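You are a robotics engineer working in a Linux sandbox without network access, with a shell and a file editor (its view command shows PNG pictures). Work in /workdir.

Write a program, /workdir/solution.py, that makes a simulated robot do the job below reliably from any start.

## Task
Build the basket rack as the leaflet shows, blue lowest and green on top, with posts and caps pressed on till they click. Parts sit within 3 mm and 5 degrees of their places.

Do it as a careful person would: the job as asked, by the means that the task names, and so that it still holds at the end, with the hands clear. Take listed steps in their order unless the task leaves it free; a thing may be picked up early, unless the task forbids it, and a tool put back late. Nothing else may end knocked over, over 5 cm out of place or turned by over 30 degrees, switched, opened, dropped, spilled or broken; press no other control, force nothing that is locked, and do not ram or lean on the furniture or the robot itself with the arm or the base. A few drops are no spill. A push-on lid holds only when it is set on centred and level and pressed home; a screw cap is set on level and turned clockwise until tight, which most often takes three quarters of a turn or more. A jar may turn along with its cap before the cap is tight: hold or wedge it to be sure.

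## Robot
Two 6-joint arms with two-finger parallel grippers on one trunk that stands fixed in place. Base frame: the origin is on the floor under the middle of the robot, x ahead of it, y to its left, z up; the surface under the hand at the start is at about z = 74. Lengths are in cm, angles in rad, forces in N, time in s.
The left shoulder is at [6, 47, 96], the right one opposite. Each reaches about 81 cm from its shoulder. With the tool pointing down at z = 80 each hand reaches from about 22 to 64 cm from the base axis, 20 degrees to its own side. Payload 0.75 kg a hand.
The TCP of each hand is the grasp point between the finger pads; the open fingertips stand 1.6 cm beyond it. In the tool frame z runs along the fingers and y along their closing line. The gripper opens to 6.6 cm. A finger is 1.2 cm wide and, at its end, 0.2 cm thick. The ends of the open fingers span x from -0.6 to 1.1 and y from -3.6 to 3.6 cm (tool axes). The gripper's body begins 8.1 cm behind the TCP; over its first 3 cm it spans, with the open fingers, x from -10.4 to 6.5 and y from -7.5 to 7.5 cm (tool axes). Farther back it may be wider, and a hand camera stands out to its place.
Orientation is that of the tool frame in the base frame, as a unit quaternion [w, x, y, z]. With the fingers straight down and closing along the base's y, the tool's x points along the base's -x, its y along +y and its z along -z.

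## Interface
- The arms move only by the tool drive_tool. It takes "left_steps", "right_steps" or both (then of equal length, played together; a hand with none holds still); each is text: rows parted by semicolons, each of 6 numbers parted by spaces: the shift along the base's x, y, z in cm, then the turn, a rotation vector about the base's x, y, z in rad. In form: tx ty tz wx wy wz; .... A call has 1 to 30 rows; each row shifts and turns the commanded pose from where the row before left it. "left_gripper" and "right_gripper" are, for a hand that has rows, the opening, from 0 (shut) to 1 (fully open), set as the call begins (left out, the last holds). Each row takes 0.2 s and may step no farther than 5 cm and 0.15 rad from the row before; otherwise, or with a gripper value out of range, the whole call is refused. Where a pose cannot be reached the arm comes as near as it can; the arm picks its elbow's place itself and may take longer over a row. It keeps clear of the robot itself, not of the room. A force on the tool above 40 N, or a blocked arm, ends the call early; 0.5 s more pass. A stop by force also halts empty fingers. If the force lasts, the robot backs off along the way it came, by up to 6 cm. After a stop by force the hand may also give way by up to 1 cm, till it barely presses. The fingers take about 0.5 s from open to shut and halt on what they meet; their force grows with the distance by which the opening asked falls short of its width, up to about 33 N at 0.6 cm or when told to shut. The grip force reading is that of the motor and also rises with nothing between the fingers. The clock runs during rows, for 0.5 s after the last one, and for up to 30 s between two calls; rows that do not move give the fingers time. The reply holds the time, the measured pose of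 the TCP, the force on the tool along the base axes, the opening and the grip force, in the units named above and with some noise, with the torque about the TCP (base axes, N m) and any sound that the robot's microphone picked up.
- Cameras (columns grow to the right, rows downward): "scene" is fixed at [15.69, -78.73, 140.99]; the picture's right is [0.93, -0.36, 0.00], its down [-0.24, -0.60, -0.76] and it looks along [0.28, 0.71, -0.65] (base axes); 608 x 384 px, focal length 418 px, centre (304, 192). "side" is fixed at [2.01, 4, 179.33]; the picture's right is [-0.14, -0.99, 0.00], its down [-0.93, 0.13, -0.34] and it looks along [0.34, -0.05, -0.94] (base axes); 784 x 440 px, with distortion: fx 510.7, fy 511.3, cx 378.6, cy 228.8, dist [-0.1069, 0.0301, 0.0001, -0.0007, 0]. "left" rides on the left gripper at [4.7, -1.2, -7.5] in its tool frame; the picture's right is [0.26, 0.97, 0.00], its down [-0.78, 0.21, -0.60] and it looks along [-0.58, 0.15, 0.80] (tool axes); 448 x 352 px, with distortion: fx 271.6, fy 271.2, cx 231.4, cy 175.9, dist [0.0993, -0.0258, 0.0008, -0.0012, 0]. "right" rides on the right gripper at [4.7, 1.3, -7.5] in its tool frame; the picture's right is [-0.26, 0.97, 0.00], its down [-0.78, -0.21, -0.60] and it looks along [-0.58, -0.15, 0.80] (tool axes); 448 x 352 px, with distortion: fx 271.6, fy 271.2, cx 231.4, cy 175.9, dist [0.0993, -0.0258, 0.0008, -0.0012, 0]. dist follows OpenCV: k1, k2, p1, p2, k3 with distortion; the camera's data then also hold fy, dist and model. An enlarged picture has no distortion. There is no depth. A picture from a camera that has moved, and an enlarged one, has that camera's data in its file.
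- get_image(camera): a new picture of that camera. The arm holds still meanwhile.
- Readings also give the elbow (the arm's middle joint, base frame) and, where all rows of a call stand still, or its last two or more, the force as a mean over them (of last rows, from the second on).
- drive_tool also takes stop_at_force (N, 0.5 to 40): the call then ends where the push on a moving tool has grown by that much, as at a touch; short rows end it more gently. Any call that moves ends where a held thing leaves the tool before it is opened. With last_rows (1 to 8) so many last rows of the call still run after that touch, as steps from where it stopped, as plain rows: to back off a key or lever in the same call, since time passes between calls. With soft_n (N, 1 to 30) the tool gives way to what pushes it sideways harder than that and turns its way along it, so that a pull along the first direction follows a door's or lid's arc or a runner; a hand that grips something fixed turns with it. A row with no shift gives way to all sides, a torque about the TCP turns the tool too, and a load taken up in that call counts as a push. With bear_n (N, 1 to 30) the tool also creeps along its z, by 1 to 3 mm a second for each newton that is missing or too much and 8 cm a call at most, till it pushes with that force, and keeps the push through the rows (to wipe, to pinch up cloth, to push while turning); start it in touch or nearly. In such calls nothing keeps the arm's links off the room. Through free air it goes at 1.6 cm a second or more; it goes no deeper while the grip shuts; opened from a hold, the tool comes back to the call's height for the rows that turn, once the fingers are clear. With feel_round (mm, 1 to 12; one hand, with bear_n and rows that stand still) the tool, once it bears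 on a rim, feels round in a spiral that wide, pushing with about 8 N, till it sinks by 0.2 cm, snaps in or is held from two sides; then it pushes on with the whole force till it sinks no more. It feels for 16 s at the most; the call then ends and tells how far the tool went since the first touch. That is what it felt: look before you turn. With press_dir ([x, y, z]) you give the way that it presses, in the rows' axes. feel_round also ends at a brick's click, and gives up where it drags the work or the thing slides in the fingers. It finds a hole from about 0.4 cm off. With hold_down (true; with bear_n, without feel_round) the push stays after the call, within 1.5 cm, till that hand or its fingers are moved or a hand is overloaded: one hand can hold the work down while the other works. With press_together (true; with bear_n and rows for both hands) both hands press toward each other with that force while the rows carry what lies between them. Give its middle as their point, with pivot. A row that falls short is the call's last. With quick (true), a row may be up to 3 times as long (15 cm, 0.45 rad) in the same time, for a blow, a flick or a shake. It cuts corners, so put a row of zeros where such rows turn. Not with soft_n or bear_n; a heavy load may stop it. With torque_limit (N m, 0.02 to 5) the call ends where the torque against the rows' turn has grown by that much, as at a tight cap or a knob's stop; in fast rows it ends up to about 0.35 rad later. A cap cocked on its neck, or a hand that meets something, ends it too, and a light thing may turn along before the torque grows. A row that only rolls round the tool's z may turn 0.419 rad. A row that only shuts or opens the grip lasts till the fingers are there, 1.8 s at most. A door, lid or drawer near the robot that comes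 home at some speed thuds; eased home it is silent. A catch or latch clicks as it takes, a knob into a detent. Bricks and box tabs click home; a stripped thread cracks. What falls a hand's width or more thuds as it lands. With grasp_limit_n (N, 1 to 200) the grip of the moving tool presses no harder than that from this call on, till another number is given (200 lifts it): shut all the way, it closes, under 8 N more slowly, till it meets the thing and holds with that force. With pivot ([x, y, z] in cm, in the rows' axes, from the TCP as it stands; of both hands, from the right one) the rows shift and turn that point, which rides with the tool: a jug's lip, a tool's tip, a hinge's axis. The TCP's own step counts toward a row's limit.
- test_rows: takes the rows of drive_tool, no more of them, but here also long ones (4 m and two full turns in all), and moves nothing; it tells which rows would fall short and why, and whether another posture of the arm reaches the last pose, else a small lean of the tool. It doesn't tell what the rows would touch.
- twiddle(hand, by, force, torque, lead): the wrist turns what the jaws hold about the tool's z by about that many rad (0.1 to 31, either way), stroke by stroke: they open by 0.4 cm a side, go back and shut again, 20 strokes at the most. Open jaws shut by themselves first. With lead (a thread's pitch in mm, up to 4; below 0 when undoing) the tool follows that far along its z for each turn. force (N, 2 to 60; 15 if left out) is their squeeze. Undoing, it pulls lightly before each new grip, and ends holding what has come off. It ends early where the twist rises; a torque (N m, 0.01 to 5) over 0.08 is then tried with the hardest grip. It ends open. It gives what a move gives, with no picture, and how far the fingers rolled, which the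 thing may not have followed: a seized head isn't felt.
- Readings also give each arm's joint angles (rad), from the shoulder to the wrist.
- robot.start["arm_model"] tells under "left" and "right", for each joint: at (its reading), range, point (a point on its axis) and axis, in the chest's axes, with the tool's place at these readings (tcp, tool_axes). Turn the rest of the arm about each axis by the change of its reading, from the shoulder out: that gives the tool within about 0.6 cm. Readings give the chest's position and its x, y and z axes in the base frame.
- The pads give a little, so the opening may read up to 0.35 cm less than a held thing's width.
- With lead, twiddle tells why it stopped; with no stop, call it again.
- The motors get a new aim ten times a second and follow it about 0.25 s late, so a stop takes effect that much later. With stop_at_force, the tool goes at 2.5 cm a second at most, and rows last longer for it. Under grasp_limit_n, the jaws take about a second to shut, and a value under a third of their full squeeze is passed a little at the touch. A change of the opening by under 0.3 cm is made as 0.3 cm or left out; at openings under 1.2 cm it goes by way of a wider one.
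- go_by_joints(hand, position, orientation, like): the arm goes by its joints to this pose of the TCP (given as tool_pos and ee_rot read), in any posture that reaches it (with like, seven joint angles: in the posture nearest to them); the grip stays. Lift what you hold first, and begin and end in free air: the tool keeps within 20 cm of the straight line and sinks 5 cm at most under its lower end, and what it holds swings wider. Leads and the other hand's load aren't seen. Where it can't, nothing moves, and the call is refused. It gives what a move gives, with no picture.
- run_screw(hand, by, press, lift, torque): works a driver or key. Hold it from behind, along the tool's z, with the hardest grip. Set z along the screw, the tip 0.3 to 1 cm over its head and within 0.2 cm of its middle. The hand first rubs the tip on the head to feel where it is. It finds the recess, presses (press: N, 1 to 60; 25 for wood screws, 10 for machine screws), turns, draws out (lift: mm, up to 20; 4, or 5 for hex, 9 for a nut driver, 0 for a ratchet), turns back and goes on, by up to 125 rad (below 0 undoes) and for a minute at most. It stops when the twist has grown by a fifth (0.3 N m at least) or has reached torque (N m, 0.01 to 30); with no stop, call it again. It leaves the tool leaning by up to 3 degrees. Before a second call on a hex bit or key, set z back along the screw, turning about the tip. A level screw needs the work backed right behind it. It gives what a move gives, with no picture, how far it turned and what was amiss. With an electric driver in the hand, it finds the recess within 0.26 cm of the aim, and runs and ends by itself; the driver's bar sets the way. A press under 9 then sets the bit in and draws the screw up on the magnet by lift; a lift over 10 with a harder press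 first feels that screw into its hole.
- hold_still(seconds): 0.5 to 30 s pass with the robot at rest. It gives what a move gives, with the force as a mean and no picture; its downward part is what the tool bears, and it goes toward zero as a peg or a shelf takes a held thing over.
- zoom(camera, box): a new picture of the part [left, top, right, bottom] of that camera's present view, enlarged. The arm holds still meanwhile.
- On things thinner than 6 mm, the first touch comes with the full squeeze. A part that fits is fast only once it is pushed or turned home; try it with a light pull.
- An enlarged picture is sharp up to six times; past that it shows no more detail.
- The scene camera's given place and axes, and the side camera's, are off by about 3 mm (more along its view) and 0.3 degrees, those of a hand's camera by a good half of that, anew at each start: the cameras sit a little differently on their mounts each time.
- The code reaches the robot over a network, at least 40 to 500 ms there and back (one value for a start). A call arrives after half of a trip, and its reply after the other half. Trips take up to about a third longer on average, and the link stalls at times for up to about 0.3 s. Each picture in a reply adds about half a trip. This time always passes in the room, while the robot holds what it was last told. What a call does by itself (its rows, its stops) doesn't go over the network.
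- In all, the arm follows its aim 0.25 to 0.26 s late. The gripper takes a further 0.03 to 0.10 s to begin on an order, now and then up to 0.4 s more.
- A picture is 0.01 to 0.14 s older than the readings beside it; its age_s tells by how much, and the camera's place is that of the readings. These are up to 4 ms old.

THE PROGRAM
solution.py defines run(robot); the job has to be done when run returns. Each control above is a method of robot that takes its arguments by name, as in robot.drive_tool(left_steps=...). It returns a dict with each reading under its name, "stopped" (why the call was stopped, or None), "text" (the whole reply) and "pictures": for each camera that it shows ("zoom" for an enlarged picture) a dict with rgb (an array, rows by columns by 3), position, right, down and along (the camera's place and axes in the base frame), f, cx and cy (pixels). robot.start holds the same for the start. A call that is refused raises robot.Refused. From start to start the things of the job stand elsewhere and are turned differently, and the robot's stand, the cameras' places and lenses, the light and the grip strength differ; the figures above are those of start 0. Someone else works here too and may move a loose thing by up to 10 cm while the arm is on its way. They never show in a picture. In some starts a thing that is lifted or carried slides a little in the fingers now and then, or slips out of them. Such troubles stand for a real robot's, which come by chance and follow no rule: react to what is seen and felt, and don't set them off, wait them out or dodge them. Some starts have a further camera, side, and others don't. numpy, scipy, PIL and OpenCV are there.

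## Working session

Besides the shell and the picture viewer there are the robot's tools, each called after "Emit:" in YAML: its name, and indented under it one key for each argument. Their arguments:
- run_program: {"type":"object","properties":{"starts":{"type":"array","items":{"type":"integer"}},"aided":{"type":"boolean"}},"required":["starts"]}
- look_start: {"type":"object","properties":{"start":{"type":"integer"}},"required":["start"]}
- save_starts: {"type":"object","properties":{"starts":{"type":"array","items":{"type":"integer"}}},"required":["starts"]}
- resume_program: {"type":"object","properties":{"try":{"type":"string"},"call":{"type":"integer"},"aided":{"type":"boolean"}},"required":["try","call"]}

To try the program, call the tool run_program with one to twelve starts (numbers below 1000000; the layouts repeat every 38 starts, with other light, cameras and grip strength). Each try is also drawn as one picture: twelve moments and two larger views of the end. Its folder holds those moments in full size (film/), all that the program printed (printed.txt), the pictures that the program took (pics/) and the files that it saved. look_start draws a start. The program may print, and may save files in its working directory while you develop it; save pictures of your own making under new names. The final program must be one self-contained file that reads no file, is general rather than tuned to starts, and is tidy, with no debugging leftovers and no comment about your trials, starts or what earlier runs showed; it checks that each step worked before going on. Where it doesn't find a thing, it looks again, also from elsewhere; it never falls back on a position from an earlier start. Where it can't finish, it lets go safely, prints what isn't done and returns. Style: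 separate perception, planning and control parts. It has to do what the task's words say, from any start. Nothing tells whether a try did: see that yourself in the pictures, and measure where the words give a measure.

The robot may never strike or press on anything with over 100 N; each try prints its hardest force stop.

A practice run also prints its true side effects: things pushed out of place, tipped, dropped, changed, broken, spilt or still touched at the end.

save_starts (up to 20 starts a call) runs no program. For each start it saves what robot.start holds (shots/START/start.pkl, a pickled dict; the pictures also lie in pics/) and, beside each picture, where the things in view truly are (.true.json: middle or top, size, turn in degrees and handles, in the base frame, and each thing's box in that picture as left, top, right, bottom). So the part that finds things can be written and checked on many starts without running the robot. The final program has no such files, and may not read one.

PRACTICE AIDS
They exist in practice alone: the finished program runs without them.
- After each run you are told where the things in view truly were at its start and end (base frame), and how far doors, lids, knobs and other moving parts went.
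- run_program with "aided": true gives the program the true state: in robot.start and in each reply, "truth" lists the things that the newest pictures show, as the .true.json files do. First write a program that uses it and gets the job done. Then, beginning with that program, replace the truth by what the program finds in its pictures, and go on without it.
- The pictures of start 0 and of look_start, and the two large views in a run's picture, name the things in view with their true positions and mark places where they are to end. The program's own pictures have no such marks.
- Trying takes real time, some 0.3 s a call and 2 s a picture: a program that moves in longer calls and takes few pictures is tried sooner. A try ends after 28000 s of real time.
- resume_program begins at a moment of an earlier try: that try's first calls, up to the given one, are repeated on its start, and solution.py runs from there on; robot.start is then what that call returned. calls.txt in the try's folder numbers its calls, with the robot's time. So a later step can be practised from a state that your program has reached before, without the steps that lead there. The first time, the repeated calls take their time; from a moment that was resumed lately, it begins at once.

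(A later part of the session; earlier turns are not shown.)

```bash
cd /workdir && python3 tmp/t9.py
```

```text
g [ 0.     7.12   3.117 -0.015  0.087  0.001]
g [ 0.     6.449  3.393 -0.314  0.028 -0.003]
[49.81, -50.06, 78.08] [  5.  20. -11. -10.  -3.  12.] [0.37, 0.07, 2.95] [0.02, 0.22, -0.03] [-0.   1.4  0.8 -0.   0.1 -0. ]
[49.8, -50.06, 77.6] [  5.  21. -14. -10.  -1.  12.] [1.45, -0.48, 2.9] [0.01, 0.25, 0.01] [ 0.2  1.5  1.2  0.1  0.3 -0. ]
[49.73, -50.06, 76.94] [  5.  18. -14. -10.  -2.  12.] [-1.61, -0.09, 2.94] [0.01, 0.23, 0.02] [ 0.1  1.  -0.   0.  -0.3 -0. ]
[49.79, -50.02, 76.64] [  5.  22. -16. -10.  -1.  12.] [0.83, -0.23, 3.01] [0.03, 0.23, 0.04] [0.1 1.5 1.  0.  0.2 0. ]
[49.71, -49.98, 76.05] [  4.  21. -16. -10.  -4.  12.] [-0.82, -0.23, 2.85] [0.01, 0.27, 0.03] [ 0.1  1.1  0.3  0.  -0.2 -0. ]
[49.74, -49.97, 75.63] [  4.  22. -18. -10.  -1.  12.] [-0.31, -0.22, 4.37] [0.03, 0.24, -0.01] [ 0.1  1.9  0.8  0.  -0.1  0. ]
[49.75, -49.98, 75.61] [  4.  34. -18. -10. -10.  12.] [-3.54, 0.3, 12.27] [0.02, 0.34, 0.0] [-0.   4.7  1.2 -0.  -0.7 -0. ]
[49.77, -49.99, 75.58] [  4.  46. -19. -12. -17.  12.] [-10.12, 0.74, 23.37] [0.05, 0.46, -0.01] [-0.   8.2  0.8 -0.  -2.  -0. ]
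[49.88, -49.92, 78.06] [  2.   2.  15.   5. -39. -15.] [0.41, -0.02, 2.45] [0.08, 0.17, 0.14] [-0.   1.1  0.6 -0.2 -0.1  0. ]
[49.77, -49.86, 77.45] [  2.   0.  12.   6. -38. -11.] [0.67, -0.09, 2.61] [0.09, 0.15, 0.13] [ 0.   1.2  0.7 -0.3 -0.1 -0. ]
[49.74, -49.88, 77.0] [  2.   2.  10.   5. -38.  -9.] [0.87, -0.23, 2.49] [0.08, 0.14, 0.17] [ 0.1  1.2  0.8 -0.3 -0.   0. ]
[49.61, -49.87, 76.3] [  2.  -3.   8.   7. -36. -12.] [-4.63, 0.89, 3.11] [0.1, 0.13, 0.1] [-0.3  0.4 -1.2  0.2 -1.  -0. ]
[49.62, -49.87, 75.79] [  2.  -1.   6.   6. -34.  -8.] [-1.44, 0.39, 3.2] [0.1, 0.18, 0.12] [-0.1  1.1 -0.  -0.1 -0.5 -0. ]
[49.64, -49.89, 75.76] [  4.  11.   4.   6. -42. -11.] [-9.1, 0.86, 12.43] [-0.09, 0.06, -0.01] [-0.1  3.5 -1.2  0.  -2.4  0. ]
[49.65, -49.89, 75.74] [  5.  21.   3.   5. -50. -16.] [-11.28, 0.17, 19.15] [-0.1, 0.18, -0.01] [ 0.3  5.9 -0.7 -0.2 -3.2 -0. ]
[49.67, -49.91, 75.75] [  7.  31.  -2.   5. -57. -15.] [-13.09, -1.2, 25.68] [0.02, 0.31, 0.09] [ 0.9  8.4 -0.1 -0.3 -3.9  0. ]
g [ 0.     7.117  3.115 -0.014  0.086  0.001]
g [ 0.     6.438  3.371 -0.313  0.02  -0.003]
```

View /workdir/tmp/a.png

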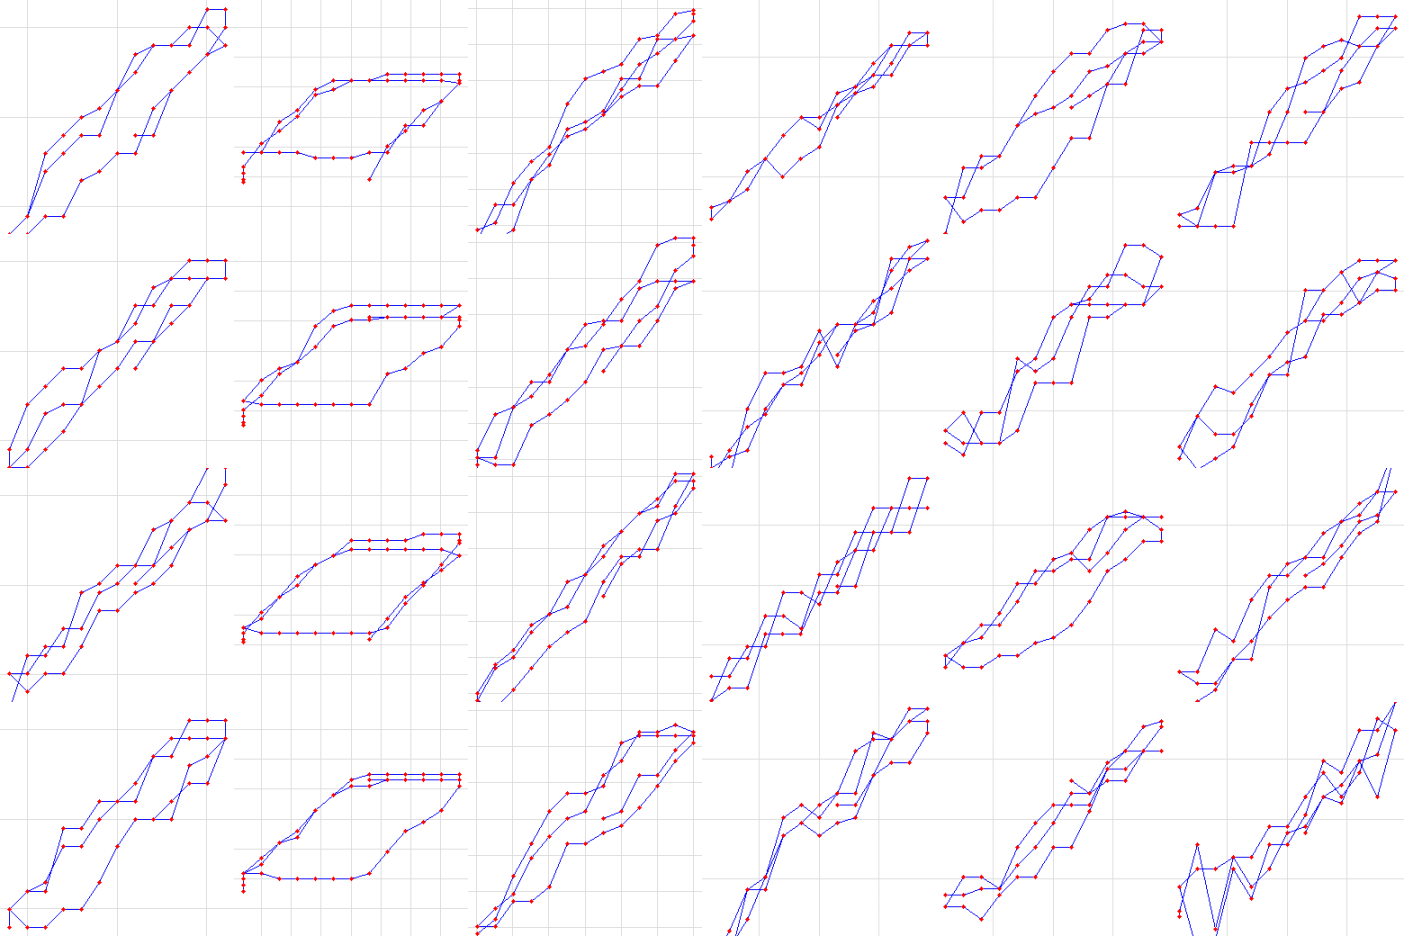

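```bash
cd /workdir; ls; wc -l src/* tools/* exp/*; cat src/a0_head.py src/b0_kin.py
```

```text
exp
pics
runs
shots
solution.py
src
start0
tmp
tools
  102 src/a0_head.py
   68 src/b0_kin.py
  151 src/c0_shapes.py
   57 src/c1_parts.py
  360 src/d0_vision.py
   16 tools/lay.py
   30 tools/lib.py
   15 tools/mont.py
   27 tools/plotlay.py
   68 exp/base.py
  894 total
"""Builds the three-tier basket rack of the leaflet with two soft arms.

Perception fits shape models of the parts to picture edges, planning searches
grasps and paths with a model of the arms, and control steers a held part on to
its seat by what the hand's camera sees. Lengths are in cm, angles in rad.
"""
import itertools
import math
import os

os.environ.setdefault("OPENBLAS_NUM_THREADS", "1")

import cv2
import numpy as np

cv2.setNumThreads(1)


# =============================================================================
# Geometry
# =============================================================================

X_AXIS, Y_AXIS, UP = np.eye(3)
norm = np.linalg.norm


def unit(v):
    return v / (norm(v, axis=-1, keepdims=True) + 1e-12)


def wrap(angle, period=2 * math.pi):
    return (angle + period / 2) % period - period / 2


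def rotation(vector):
    """Rotation matrix of a rotation vector."""
    return cv2.Rodrigues(np.asarray(vector, float))[0]


def rotation_vector(matrix):
    half = 0.5 * np.array([matrix[2, 1] - matrix[1, 2], matrix[0, 2] - matrix[2, 0],
                           matrix[1, 0] - matrix[0, 1]])
    if half @ half < 1e-7 and np.trace(matrix) > 0:
        return half
    return cv2.Rodrigues(np.ascontiguousarray(matrix))[0].ravel()


def frame(position=(0, 0, 0), axes=None):
    """Homogeneous 4 x 4 pose."""
    pose = np.eye(4)
    pose[:3, 3] = position
    if axes is not None:
        pose[:3, :3] = axes
    return pose


def turn_y(angle):
    c, s = math.cos(angle), math.sin(angle)
    return np.array([[c, 0, s, 0], [0, 1, 0, 0], [-s, 0, c, 0], [0, 0, 0, 1.0]])


def turn_z(angle):
    c, s = math.cos(angle), math.sin(angle)
    return np.array([[c, -s, 0, 0], [s, c, 0, 0], [0, 0, 1, 0], [0, 0, 0, 1.0]])


def inverse(pose):
    return frame(-pose[:3, :3].T @ pose[:3, 3], pose[:3, :3].T)


def apply(pose, points):
    return np.asarray(points, float) @ pose[:3, :3].T + pose[:3, 3]


def shifted(pose, offset):
    return frame(pose[:3, 3] + offset, pose[:3, :3])


def nudged(pose, step):
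    """The pose shifted by step[:3] and turned about its own origin by step[3:]."""
    return frame(pose[:3, 3] + step[:3], rotation(step[3:]) @ pose[:3, :3])


def difference(pose, origin):
    """The step with which nudged() takes origin to pose."""
    return np.concatenate([pose[:3, 3] - origin[:3, 3],
                           rotation_vector(pose[:3, :3] @ origin[:3, :3].T)])


def orthonormal(matrix):
    u, _, vt = np.linalg.svd(matrix)
    return u @ vt


def heading(vector):
    return math.atan2(vector[1], vector[0])


def swing(source, target):
    """The smallest rotation that takes one unit vector to another."""
    axis = np.cross(source, target)
    return rotation(unit(axis) * math.atan2(norm(axis), source @ target))


# =============================================================================
# Model of the arms
# =============================================================================

SIDES = ("left", "right")
UPPER_ARM = (5.955, 0.0, 30.0)
FOREARM = 30.0
HAND_LENGTH = 19.97
JOINT_LOW = np.array([-3.05, -1.81, 0.04, -3.05, -1.83, -3.05])
JOINT_HIGH = np.array([3.05, 1.22, 3.10, 3.05, 2.19, 3.05])
POINTING_DOWN = turn_y(math.pi)


class Chain:
    """Kinematics of an arm: waist, shoulder, elbow, forearm roll, wrist bend, wrist roll."""

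    def __init__(self, shoulder):
        self.shoulder = np.asarray(shoulder, float)

    def links(self, q):
        """Frames after each of the six joints, then the tool's."""
        waist = frame(self.shoulder) @ turn_z(q[0])
        upper = waist @ turn_y(q[1])
        fore = upper @ frame(UPPER_ARM) @ turn_y(q[2])
        rolled = fore @ frame((0, 0, FOREARM)) @ turn_z(q[3])
        wrist = rolled @ turn_y(q[4])
        hand = wrist @ turn_z(q[5])
        return waist, upper, fore, rolled, wrist, hand, hand @ frame((0, 0, HAND_LENGTH))

    def tool(self, q):
        return self.links(q)[-1]

    def axes(self, q):
        """A point on each joint's axis, the axes' directions, and the tool's pose."""
        links = self.links(q)
        points = np.array([link[:3, 3] for link in links[:6]])
        directions = np.array([link[:3, k] for link, k in zip(links, (2, 1, 1, 2, 1, 2))])
        return points, directions, links[-1]

    def jacobian(self, q):
        points, directions, tool = self.axes(q)
        return np.vstack([np.cross(directions, tool[:3, 3] - points).T, directions.T])

    def joints(self, pose, near=None):
        """Elbow-up joint angles for a tool pose, or None where it is out of reach."""
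        wrist = pose[:3, 3] - HAND_LENGTH * pose[:3, 2] - self.shoulder
        upper, kink = math.hypot(*UPPER_ARM), math.atan2(UPPER_ARM[0], UPPER_ARM[2])
        cosine = (wrist @ wrist - upper ** 2 - FOREARM ** 2) / (2 * upper * FOREARM)
        if abs(cosine) > 1:
            return None
        bend = math.acos(cosine)
        lean = (math.atan2(math.hypot(*wrist[:2]), wrist[2])
                - math.atan2(FOREARM * math.sin(bend), upper + FOREARM * cosine))
        m = (turn_z(heading(wrist)) @ turn_y(lean + bend)).T @ pose
        q = np.array([heading(wrist), lean - kink, bend + kink, math.atan2(m[1, 2], m[0, 2]),
                      math.atan2(math.hypot(m[0, 2], m[1, 2]), m[2, 2]),
                      math.atan2(m[2, 1], -m[2, 0])])
        if near is None:
            return q
        options = (near + wrap(q - near), near + wrap(flipped_wrist(q) - near))
        return min(options, key=lambda option: np.abs(option - near).sum())


def flipped_wrist(q):
    """The other set of wrist angles that gives the same tool pose."""
    return np.array([q[0], q[1], q[2], wrap(q[3] + math.pi), -q[4], wrap(q[5] + math.pi)])
```

```bash
cd /workdir; cat src/c0_shapes.py src/c1_parts.py src/d0_vision.py
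```

```text
# =============================================================================
# Shapes
# =============================================================================

BLOCK_EDGES = np.array([(i, i | bit) for bit in (1, 2, 4) for i in range(8) if not i & bit])
BLOCK_FACES = [[i for i in range(8) if bool(i & bit) == side]
               for bit in (1, 2, 4) for side in (False, True)]


def block(xs, ys, zs):
    """The eight corners of a box."""
    return np.array(list(itertools.product(xs, ys, zs)), float)


def taper(near, far):
    """The eight corners of a solid between two rectangles, each given as (xs, ys, z)."""
    return np.array([(end[0][i], end[1][j], end[2])
                     for i in (0, 1) for j in (0, 1) for end in (near, far)], float)


class Shape:
    """A union of convex solids.

    blocks: six-sided solids by their corners; cones: (x, y, z0, z1, r0, r1)
    about an upright axis; domes: (x, y, z0, z1, r), half an ellipsoid.
    """

    def __init__(self, blocks=(), cones=(), domes=()):
        self.blocks = np.array(blocks, float).reshape(-1, 8, 3)
        self.cones = np.array(cones, float).reshape(-1, 6)
        self.domes = np.array(domes, float).reshape(-1, 5)
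        faces = self.blocks[:, BLOCK_FACES]
        normals = unit(np.cross(faces[:, :, 3] - faces[:, :, 0], faces[:, :, 2] - faces[:, :, 1]))
        outward = faces.mean(2) - self.blocks.mean(1)[:, None]
        self.normals = normals * np.sign((normals * outward).sum(-1, keepdims=True))
        self.offsets = (self.normals * faces.mean(2)).sum(-1)
        # Round solids as (x, y, z0, z1, a, b, c) with radius^2 = a z^2 + 2 b z + c.
        rounds, boxes = [], list(self.blocks)
        for x, y, z0, z1, r0, r1 in self.cones:
            slope, r = (r1 - r0) / (z1 - z0), max(r0, r1)
            base = r0 - slope * z0
            rounds.append((x, y, z0, z1, slope ** 2, slope * base, base ** 2))
            boxes.append(block((x - r, x + r), (y - r, y + r), (z0, z1)))
        for x, y, z0, z1, r in self.domes:
            k = (r / (z1 - z0)) ** 2
            rounds.append((x, y, z0, z1, -k, k * z0, r * r - k * z0 * z0))
            boxes.append(block((x - r, x + r), (y - r, y + r), (z0, z1)))
        self.rounds = np.array(rounds, float).reshape(-1, 7)
        self.lows, self.highs = np.min(boxes, axis=1), np.max(boxes, axis=1)
        self.corners = block(*zip(self.lows.min(0), self.highs.max(0)))
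        self.middle = self.corners.mean(0)
        self.radius = norm(self.corners[0] - self.middle)
        self._creases = {}

    def creases(self, spacing):
        """Points along the sharp edges, and the edges' directions there."""
        level = round(2 * math.log2(spacing))
        if level not in self._creases:
            spacing = 2 ** (level / 2)
            points, tangents = [], []
            for start, end in self.blocks[:, BLOCK_EDGES].reshape(-1, 2, 3):
                count = max(1, round(norm(end - start) / spacing))
                points.append(start + np.outer((np.arange(count) + 0.5) / count, end - start))
                tangents.append(np.tile(unit(end - start), (count, 1)))
            rings = {(x, y, z, r) for x, y, z0, z1, r0, r1 in self.cones
                     for z, r in ((z0, r0), (z1, r1))}
            for x, y, z, r in sorted(rings):
                angles = np.linspace(0, 2 * math.pi, max(10, round(6.3 * r / spacing)), False)
                radial = np.stack([np.cos(angles), np.sin(angles), 0 * angles], 1)
                points.append((x, y, z) + r * radial)
                tangents.append(np.cross(UP, radial))
            self._creases[level] = np.vstack(points), np.vstack(tangents)
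        return self._creases[level]

    def contour(self, eye, spacing):
        """Points and directions of every line that may show as an edge from the eye."""
        points, tangents = ([item] for item in self.creases(spacing))
        for x, y, z0, z1, r0, r1 in self.cones:
            span = math.hypot(eye[0] - x, eye[1] - y)
            at_eye = r0 + (r1 - r0) * (eye[2] - z0) / (z1 - z0)
            if abs(at_eye) >= span:
                continue
            count = max(1, round((z1 - z0) / spacing))
            for sign in (-1, 1):
                angle = math.atan2(eye[1] - y, eye[0] - x) + sign * math.acos(at_eye / span)
                c, s = math.cos(angle), math.sin(angle)
                run = np.array([(r1 - r0) * c, (r1 - r0) * s, z1 - z0])
                points.append((x + r0 * c, y + r0 * s, z0)
                              + ((np.arange(count) + 0.5) / count)[:, None] * run)
                tangents.append(np.broadcast_to(run / math.hypot(*run), (count, 3)))
        for x, y, z0, z1, r in self.domes:
            scale = np.array([r, r, z1 - z0])
            toward = (eye - (x, y, z0)) / scale
            first = unit(np.cross(toward, (0.01, 0.02, 1.0)))
            second = unit(np.cross(toward, first))
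            angles = np.linspace(0, 2 * math.pi, max(14, round(6.3 * r / spacing)), False)[:, None]
            rim = (toward / (toward @ toward) + math.sqrt(max(0, 1 - 1 / (toward @ toward)))
                   * (np.cos(angles) * first + np.sin(angles) * second))
            upper = rim[:, 2] > 0
            points.append((x, y, z0) + rim[upper] * scale)
            tangents.append(unit((np.cos(angles) * second - np.sin(angles) * first)[upper] * scale))
        return np.vstack(points), np.vstack(tangents)

    def cast(self, eye, rays):
        """For each ray, the multiple of it at which it meets the shape, and the normal there."""
        depth, normal = np.full(len(rays), np.inf), np.zeros((len(rays), 3))
        index = np.arange(len(rays))
        with np.errstate(divide="ignore", invalid="ignore"):
            if len(self.blocks):
                slope = self.normals @ rays.T
                crossing = (self.offsets - self.normals @ eye)[..., None] / slope
                entries = np.where(slope < 0, crossing, -np.inf)
                enter, leave = entries.max(1), np.where(slope > 0, crossing, np.inf).min(1)
                enter[(enter > leave) | (enter < 0)] = np.inf
                first = enter.argmin(0)
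                depth = enter[first, index]
                normal = self.normals[first, entries[first, :, index].argmax(1)]
            if len(self.rounds):
                x, y, z0, z1, a, b, c = self.rounds.T[..., None]
                ex, ey, ez = eye[0] - x, eye[1] - y, eye[2]
                dx, dy, dz = rays.T
                qa = dx * dx + dy * dy - a * dz * dz
                qb = ex * dx + ey * dy - (a * ez + b) * dz
                qc = ex * ex + ey * ey - (a * ez + 2 * b) * ez - c
                low, high = (z0 - ez) / dz, (z1 - ez) / dz
                near, far = np.minimum(low, high), np.maximum(low, high)
                on_end = (qa * near + 2 * qb) * near + qc <= 0
                enter = np.where(on_end, near, (-qb - np.sqrt(qb * qb - qa * qc)) / qa)
                enter[~((enter >= near) & (enter <= far) & (enter > 0))] = np.inf
                first = enter.argmin(0)
                won = np.flatnonzero(enter[first, index] < depth)
                first = first[won]
                depth[won] = enter[first, won]
                hit, solid = eye + depth[won, None] * rays[won], self.rounds[first]
                side = np.column_stack([hit[:, :2] - solid[:, :2],
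                                        -solid[:, 4] * hit[:, 2] - solid[:, 5]])
                normal[won] = np.where(on_end[first, won, None],
                                       -np.sign(rays[won, 2:]) * UP, unit(side))
        return depth, normal

    def distance(self, points):
        """Distance of points from the shape, taking each solid as a box or a cylinder."""
        middle, half = (self.lows + self.highs) / 2, (self.highs - self.lows) / 2
        dx, dy, dz = (np.abs(points[:, k] - middle[:, k, None]) for k in range(3))
        count = len(self.blocks)
        dx[count:], dy[count:] = np.hypot(dx[count:], dy[count:]), 0
        dx, dy, dz = dx - half[:, :1], dy - half[:, 1:2], dz - half[:, 2:]
        outside = np.sqrt(np.maximum(dx, 0) ** 2 + np.maximum(dy, 0) ** 2 + np.maximum(dz, 0) ** 2)
        return (outside + np.minimum(np.maximum(np.maximum(dx, dy), dz), 0)).min(0)


TABLE = 74.0
WORK_AREA = np.array([[17.0, -68.0], [80.0, 62.0]])
CORNERS = np.array([(9.4, 6.4), (9.4, -6.4), (-9.4, -6.4), (-9.4, 6.4)])
BASKET_HEIGHT = 4.5
POST_LENGTH = 7.0
POST_RADIUS = 1.05
PEG_LENGTH = 1.2


def inside_work_area(points):
    return np.all((points[..., :2] > WORK_AREA[0]) & (points[..., :2] < WORK_AREA[1]), axis=-1)


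def pegged_column(x, y, height, radius):
    return [(x, y, 0, height, radius, radius), (x, y, height, height + 1.03, 0.6, 0.6),
            (x, y, height + 1.03, height + PEG_LENGTH, 0.6, 0.44)]


def basket_shape():
    """Origin under the middle, x along the long walls."""
    blocks, cones = [block((-9.5, 9.5), (-6.5, 6.5), (0.02, 0.3))], []
    for s in (-1, 1):
        blocks.append(block((s * 9.27, s * 9.55), (-6.4, 6.4), (0, 4.45)))
        blocks.append(block((-9.4, 9.4), (s * 6.27, s * 6.55), (0, 4.45)))
    for (x, y), (sx, sy) in zip(CORNERS, np.sign(CORNERS)):
        blocks.append(block((sx * 0.2, sx * 0.5), (sy * 5.76, y), (0.1, 3.8)))
        cones += pegged_column(x, y, BASKET_HEIGHT, 1.1)
    return Shape(blocks, cones)


def cup_shape():
    """Origin under the middle, the hook toward +y."""
    blocks = [block((-2.55, 2.55), ys, (0, 4.95)) for ys in ((-2.53, -2.28), (1.58, 1.83))]
    blocks += [block((s * 2.53, s * 2.78), (-2.28, 1.58), (0, 4.95)) for s in (-1, 1)]
    blocks += [block((-2.6, 2.6), (-2.35, 1.65), (0.02, 0.25)),
               block((-2, 2), (1.7, 2.58), (4.7, 4.96)), block((-2, 2), (2.29, 2.58), (3.25, 4.7))]
    return Shape(blocks, [(x, y, 0, 4.95, 0.3, 0.3) for x in (-2.47, 2.47) for y in (-2.22, 1.52)])


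SHAPES = {
    "basket": basket_shape(),
    "cup": cup_shape(),
    "post": Shape(cones=pegged_column(0, 0, POST_LENGTH, POST_RADIUS)),
    "cap": Shape(cones=[(0, 0, 0, 1.65, 1.05, 1.05)], domes=[(0, 0, 1.65, 2.43, 1.05)]),
    "divider": Shape([block((-6.15, 6.15), (-0.15, 0.15), (0, 3.97)),
                      block((-4.9, 4.9), (-0.8, 0.8), (0, 0.22))]),
}


def finger_shape(opening, margin=0.0):
    """Both fingers in the tool frame, grown by a margin."""
    gap, m = opening / 2, margin
    return Shape([taper(((-0.25 - m, 0.75 + m), (s * (gap - m), s * (gap + 0.2 + m)), 1.6 + m),
                        ((-2.8 - m, 2.5 + m), (s * (gap + 0.7 - m), s * (gap + 3.3 + m)), -5.2))
                  for s in (-1, 1)])


# =============================================================================
# Perception: pictures, edges and pose fitting
# =============================================================================

# Hue of each colour as an angle in the plane of log colour ratios, and its least saturation.
HUES = {"pink": (-0.35, 0.14), "yellow": (0.87, 0.42), "green": (2.45, 0.13), "blue": (-2.85, 0.17)}
EDGE_SPACING = 5.0      # px between the points at which an edge is measured


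class Unknown:
    """Numbers to be fitted, with a Gaussian belief about them."""

    def __init__(self, spread):
        self.value = np.zeros(len(spread))
        self.expected = self.value.copy()
        self.information = np.diag(1 / np.square(np.asarray(spread, float)))
        self.covariance = np.diag(np.square(spread))


class Placement:
    """A pose that is a function of unknowns."""

    def __init__(self, function, *unknowns):
        self.function, self.unknowns = function, unknowns

    @classmethod
    def fixed(cls, pose):
        return cls(lambda: pose)

    @classmethod
    def near(cls, pose, spread, pivot=None):
        """Free to shift along and turn about the axes of a pivot frame, by so much each."""
        pivot = frame(pose[:3, 3]) if pivot is None else pivot
        rest, free = inverse(pivot) @ pose, np.flatnonzero(spread)

        def function(values):
            step = np.zeros(6)
            step[free] = values
            return pivot @ frame(step[:3], rotation(step[3:])) @ rest
        return cls(function, Unknown(np.asarray(spread, float)[free]))

    def then(self, other):
        """The placement of something that is placed in this one's frame."""
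        count = len(self.unknowns)
        return Placement(lambda *v: self.function(*v[:count]) @ other.function(*v[count:]),
                         *self.unknowns, *other.unknowns)

    def pose(self):
        return self.function(*(unknown.value for unknown in self.unknowns))

    def motions(self):
        """For each unknown, the twists about the base's origin that its numbers cause."""
        values = [unknown.value for unknown in self.unknowns]
        back, result = inverse(self.function(*values)), []
        for k, value in enumerate(values):
            change = np.array([self.function(*values[:k], value + step, *values[k + 1:]) @ back
                               for step in 1e-6 * np.eye(len(value))]) * 1e6
            result.append((self.unknowns[k], change[:, (0, 1, 2, 2, 0, 1), (3, 3, 3, 1, 2, 0)].T))
        return result


class Body:
    """A thing with a shape, a colour and a pose in the base frame."""

    def __init__(self, kind, colour, pose):
        self.kind, self.colour, self.shape = kind, colour, SHAPES[kind]
        self.set_pose(pose)

    def set_pose(self, pose):
        self.pose, self.placement = pose, Placement.fixed(pose)

    @property
    def middle(self):
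        return apply(self.pose, self.shape.middle)


def chroma(rgb, cast=(0.0, 0.0)):
    """Two log colour ratios that don't change with brightness."""
    log = np.log(rgb + 6.0)
    red, green, blue = log[..., 0], log[..., 1], log[..., 2]
    return red - 0.5 * (green + blue) - cast[0], 0.866 * (green - blue) - cast[1]


def has_colour(rgb, colour, cast):
    """Which pixels have that colour; white stands for any light enough grey."""
    a, b = chroma(rgb, cast)
    if colour == "white":
        return (a * a + b * b < 0.17 ** 2) & (rgb[..., 1] > 60)
    hue, saturation = HUES[colour]
    along, across = a * math.cos(hue) + b * math.sin(hue), b * math.cos(hue) - a * math.sin(hue)
    width = 0.2 if colour == "yellow" else 0.48
    return (along > saturation) & (np.abs(across) < width * along) & (rgb.sum(-1) > 100)


def camera_pose(picture):
    axes = np.column_stack([picture["right"], picture["down"], picture["along"]])
    return frame(picture["position"], orthonormal(axes))


class View:
    """An undistorted picture with its camera's placement and what blocks its sight."""

    def __init__(self, picture, placement=None, cast=(0.0, 0.0)):
        self.rgb = np.asarray(picture["rgb"], np.uint8)
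        self.focal, self.centre = float(picture["f"]), np.array([picture["cx"], picture["cy"]]) - 0.5
        self.size = np.array(self.rgb.shape[1::-1])
        self.placement = placement or Placement.fixed(camera_pose(picture))
        self.pose = self.placement.pose()
        self.cast = cast
        self.screens = []       # (shape, pose in the camera's frame)

    def project(self, points):
        """Pixels and depths of points in the base frame."""
        local = (np.asarray(points) - self.pose[:3, 3]) @ self.pose[:3, :3]
        depth = np.maximum(local[..., 2], 1e-3)
        return self.centre + self.focal * local[..., :2] / depth[..., None], depth

    def rays(self, pixels):
        """Directions in the base frame, of unit depth, through pixels."""
        flat = (np.asarray(pixels) - self.centre) / self.focal
        return flat @ self.pose[:3, :2].T + self.pose[:3, 2]

    def on_level(self, pixels, height):
        rays = self.rays(pixels)
        return self.pose[:3, 3] + rays * ((height - self.pose[2, 3]) / np.minimum(rays[..., 2:], -1e-3))

    def contains(self, pixels, margin=0):
        return np.all((pixels >= margin) & (pixels <= self.size - 1 - margin), axis=-1)

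    def may_show(self, body):
        local = apply(inverse(self.pose), body.middle)
        low, high = -self.centre / self.focal, (self.size - self.centre) / self.focal
        outside = np.r_[(low * local[2] - local[:2]) / np.hypot(low, 1),
                        (local[:2] - high * local[2]) / np.hypot(high, 1)]
        return outside.max() < body.shape.radius

    def sample(self, pixels):
        pixels = np.asarray(pixels, np.float32)
        grid = pixels.reshape(len(pixels), -1, 2)
        colours = cv2.remap(self.rgb, grid, None, cv2.INTER_LINEAR, borderMode=cv2.BORDER_REPLICATE)
        return colours.reshape(pixels.shape[:-1] + (3,)).astype(np.float32)

    def trace(self, pixels, bodies):
        """What the model shows at pixels: index of the body (-1 none, -2 screen), depth, normal."""
        rays, eye = self.rays(pixels), self.pose[:3, 3]
        directions = unit(rays)
        owner, depth = np.full(len(rays), -1), np.full(len(rays), 1e4)
        normal = np.zeros((len(rays), 3))
        solids = [(k, body.shape, body.pose) for k, body in enumerate(bodies)]
        solids += [(-2, shape, self.pose @ pose) for shape, pose in self.screens]
        for k, shape, pose in solids:
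            toward, axes = apply(pose, shape.middle) - eye, pose[:3, :3]
            close = np.flatnonzero(toward @ toward - (directions @ toward) ** 2 < shape.radius ** 2)
            if len(close):
                reach, facing = shape.cast((eye - pose[:3, 3]) @ axes, rays[close] @ axes)
                won = reach < depth[close]
                close = close[won]
                owner[close], depth[close], normal[close] = k, reach[won], facing[won] @ axes.T
        return owner, depth, normal


class Sighting:
    """The edges of one body that should show in one view, and where they were found."""

    def __init__(self, view, body, points, tangents, outline):
        self.view, self.body = view, body
        self.points, self.tangents, self.outline = points, tangents, outline
        self.across = self.targets = self.found = None

    def search(self, reach):
        """Looks for each edge up to so many pixels to either side of where it is expected."""
        view, colour = self.view, self.body.colour
        pixels, along, self.across, _ = edge_pixels(view, self.body.pose, self.points, self.tangents)
        steps = np.arange(-reach - 3, reach + 4)
        line = pixels[:, None] + steps[:, None] * self.across[:, None]
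        profile = view.sample(line[:, None] + np.array([-1.3, 0, 1.3])[:, None, None]
                              * along[:, None, None]).mean(1)
        contrast = norm(profile[:, 2:] - profile[:, :-2], axis=-1)
        before, strength, after = contrast[:, 1:-3], contrast[:, 2:-2], contrast[:, 3:-1]
        own = has_colour(profile, colour, view.cast)
        inside, outside = own[:, :-6], own[:, 6:]
        if colour == "white":
            level = profile.sum(-1)
            border = inside & (~outside | (level[:, :-6] > 1.2 * level[:, 6:]))
        else:
            border = (inside | own[:, 1:-5]) & ~outside
        valid = np.where(self.outline[:, None], border, inside & outside & (reach <= 3))
        valid &= (strength >= before) & (strength > after) & (strength > 9)
        valid &= view.contains(line[:, 3:-3], 3)
        score = valid * np.sqrt(strength) * np.exp(-0.5 * (steps[3:-3] / reach) ** 2)
        pick = np.arange(len(pixels)), score.argmax(1)
        curve = np.maximum(2 * strength[pick] - before[pick] - after[pick], 1e-3)
        offset = pick[1] - reach + 0.5 * (after[pick] - before[pick]) / curve
        self.found = valid[pick]
        self.targets = pixels + np.where(self.found, offset, 0)[:, None] * self.across

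    def errors(self):
        pixels, _ = self.view.project(apply(self.body.pose, self.points))
        return ((self.targets - pixels) * self.across).sum(1)

    def equations(self, tolerance):
        """Robust normal equations for a twist of the body against the camera."""
        view = self.view
        points = apply(self.body.pose, self.points)
        pixels, depth = view.project(points)
        errors = ((self.targets - pixels) * self.across).sum(1)
        local = np.column_stack([self.across * view.focal,
                                 -(self.across * (pixels - view.centre)).sum(1)]) / depth[:, None]
        slope = local @ view.pose[:3, :3].T
        rows = np.hstack([slope, np.cross(points, slope)])
        noise = 0.8 ** 2 + (0.025 * view.focal / depth) ** 2
        weight = self.found * np.where(self.outline, 1.0, 0.4) / noise
        weight = weight / (1 + (errors / tolerance) ** 2) ** 2
        return rows.T @ (rows * weight[:, None]), rows.T @ (weight * errors)

    def matched(self, tolerance=1.5):
        """For each point of the outline, whether the picture has its edge there."""
        return (self.found & (np.abs(self.errors()) < tolerance))[self.outline]


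def edge_pixels(view, pose, points, tangents):
    """Pixels of a body's edge points, the directions along and across the edge, and depths."""
    pixels, depth = view.project(apply(pose, points))
    along = unit(view.project(apply(pose, points + 0.01 * tangents))[0] - pixels)
    return pixels, along, along[:, ::-1] * (1, -1), depth


def expected_edges(view, subjects, scene):
    """Sightings of the subjects' edges that nothing in the scene hides from the view."""
    scene = [body for body in dict.fromkeys([*subjects, *scene]) if view.may_show(body)]
    candidates, probes = [], []
    for k, body in enumerate(scene):
        if body not in subjects:
            continue
        eye = apply(inverse(body.pose), view.pose[:3, 3])
        spacing = EDGE_SPACING * max(norm(eye - body.shape.middle), 6.0) / view.focal
        points, tangents = body.shape.contour(eye, max(spacing, 0.012 * body.shape.radius))
        pixels, _, across, depth = edge_pixels(view, body.pose, points, tangents)
        keep = view.contains(pixels, 4) & (depth > 1.5)
        if keep.any():
            candidates.append((k, body, points[keep], tangents[keep], depth[keep]))
            probes += [pixels[keep] + side * across[keep] for side in (-0.3, 0.3, -3.0, 3.0)]
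    if not candidates:
        return []
    traced, start, sightings = view.trace(np.vstack(probes), scene), 0, []
    for k, body, points, tangents, depth in candidates:
        owner, reach, normal = (item[start:start + 4 * len(points)].reshape(4, len(points), *item.shape[1:])
                                for item in traced)
        start += 4 * len(points)
        slack = 0.05 + 1.5 * np.sqrt(0.6 * depth / view.focal)
        visible = (((owner[:2] == k) & (np.abs(reach[:2] - depth) < slack)).any(0)
                   & (reach[:2] > depth - slack).all(0)
                   & ~((owner != k) & (reach < depth - slack)).any(0))
        alike = np.array([other.colour == body.colour for other in scene] + [False, False])[owner]
        outline = (alike[0] & ~alike[1] & ~alike[3]) | (alike[1] & ~alike[0] & ~alike[2])
        crease = alike.all(0) & ((normal[0] * normal[1]).sum(1) < 0.6)
        keep = visible & (outline | crease)
        if keep.sum() >= 4:
            tangents = np.where(alike[0, :, None], tangents, -tangents)
            sightings.append(Sighting(view, body, points[keep], tangents[keep], outline[keep]))
    return sightings


def adjust(views, subjects, scene=(), reaches=(10, 5, 3, 2)):
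    """Fits all unknowns in the placements of views and subjects to the pictures' edges."""
    items = [*views, *subjects]
    unknowns = list(dict.fromkeys(u for item in items for u in item.placement.unknowns))
    ends = np.cumsum([0] + [len(unknown.value) for unknown in unknowns])
    slots = {u: np.arange(start, end) for u, start, end in zip(unknowns, ends, ends[1:])}
    for item in items:
        item.pose = item.placement.pose()
    sightings, matrix = [], None
    for reach in reaches:
        sightings = [s for view in views for s in expected_edges(view, subjects, scene)]
        for sighting in sightings:
            sighting.search(reach)
        if not unknowns:
            continue
        motions = {item: np.zeros((6, ends[-1])) for item in items}
        for item in items:
            for unknown, twists in item.placement.motions():
                motions[item][:, slots[unknown]] += twists
        for tolerance in (1.2 * reach, 0.7 * reach, 0.5 * reach):
            matrix, vector = np.zeros((ends[-1], ends[-1])), np.zeros(ends[-1])
            for unknown, slot in slots.items():
                matrix[np.ix_(slot, slot)] = unknown.information
                vector[slot] = unknown.information @ (unknown.expected - unknown.value)
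            for sighting in sightings:
                motion = motions[sighting.body] - motions[sighting.view]
                used = np.flatnonzero(motion.any(0))
                square, pull = sighting.equations(tolerance)
                matrix[np.ix_(used, used)] += motion[:, used].T @ square @ motion[:, used]
                vector[used] += motion[:, used].T @ pull
            step = np.linalg.solve(matrix, vector)
            for unknown, slot in slots.items():
                unknown.value = unknown.value + step[slot]
            for item in items:
                item.pose = item.placement.pose()
    if matrix is not None:
        covariance = np.linalg.inv(matrix)
        for unknown, slot in slots.items():
            unknown.covariance = covariance[np.ix_(slot, slot)]
    return sightings


def support(sightings, body):
    """The share of a body's expected outline that the pictures bear out, and its point count."""
    matches = [s.matched() for s in sightings if s.body is body]
    count = sum(len(match) for match in matches)
    return sum(match.sum() for match in matches) / max(count, 1), count


def table_level(view):
    """Brightness of the bare table in a view, with its colour cast."""
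    rgb = view.rgb[::6, ::6].astype(np.float32)
    rows, columns = np.mgrid[:view.size[1]:6, :view.size[0]:6]
    spots = view.on_level(np.stack([columns, rows], -1), TABLE)
    a, b = chroma(rgb)
    bare = (np.hypot(a, b) < 0.2) & (rgb[..., 1] > 55)
    on_top = bare & inside_work_area(spots)
    bare = on_top if on_top.sum() > 50 else bare
    if not bare.any():
        return 100.0, view.cast
    return np.median(rgb[bare].mean(1)), (np.median(a[bare]), np.median(b[bare]))


def colour_masks(view):
    """For each of the parts' colours, the pixels that have it."""
    rgb = cv2.GaussianBlur(view.rgb, (3, 3), 0.7).astype(np.float32)
    masks = {colour: has_colour(rgb, colour, view.cast) for colour in (*HUES, "white")}
    masks["white"] &= rgb.mean(-1) > 1.33 * table_level(view)[0]
    return masks


def best_aim(view, bodies, span):
    """The turn of the camera, up to span about each axis, that lays the bodies on their colours."""
    screens, view.screens = view.screens, []
    grid = np.mgrid[-40:view.size[0] + 40:6, -40:view.size[1] + 40:6].reshape(2, -1).T
    owner = view.trace(grid, bodies)[0]
    view.screens = screens
    masks = colour_masks(view)
    dark = view.rgb.max(-1) < 60
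    votes = np.array([cv2.GaussianBlur(np.where(mask, 1, np.where(dark, 0.1, -0.6)).astype(np.float32),
                                       (0, 0), 2) for mask in masks.values()])
    votes[:, (0, -1)] = votes[:, :, (0, -1)] = 0.1
    layer = np.array([list(masks).index(bodies[k].colour) for k in owner[owner >= 0]], int)
    weight = 1 / np.sqrt(np.bincount(layer, minlength=1)[layer] + 10.0)
    rays = view.rays(grid[owner >= 0]) @ view.pose[:3, :3]
    best = np.zeros(3)
    for size, count in ((span, 11), (span / 5, 7)):
        steps = np.linspace(-size, size, count)
        turns = best + np.array(list(itertools.product(steps, steps, steps[1::2])))
        turned = rays @ np.array([rotation(turn) for turn in turns])
        pixels = np.clip(view.centre + view.focal * turned[..., :2] / turned[..., 2:] + 0.5,
                         0, view.size - 1).astype(int)
        best = turns[np.argmax(votes[layer, pixels[..., 1], pixels[..., 0]] @ weight
                               - norm(turns, axis=1))]
    return view.pose[:3, :3] @ best
```

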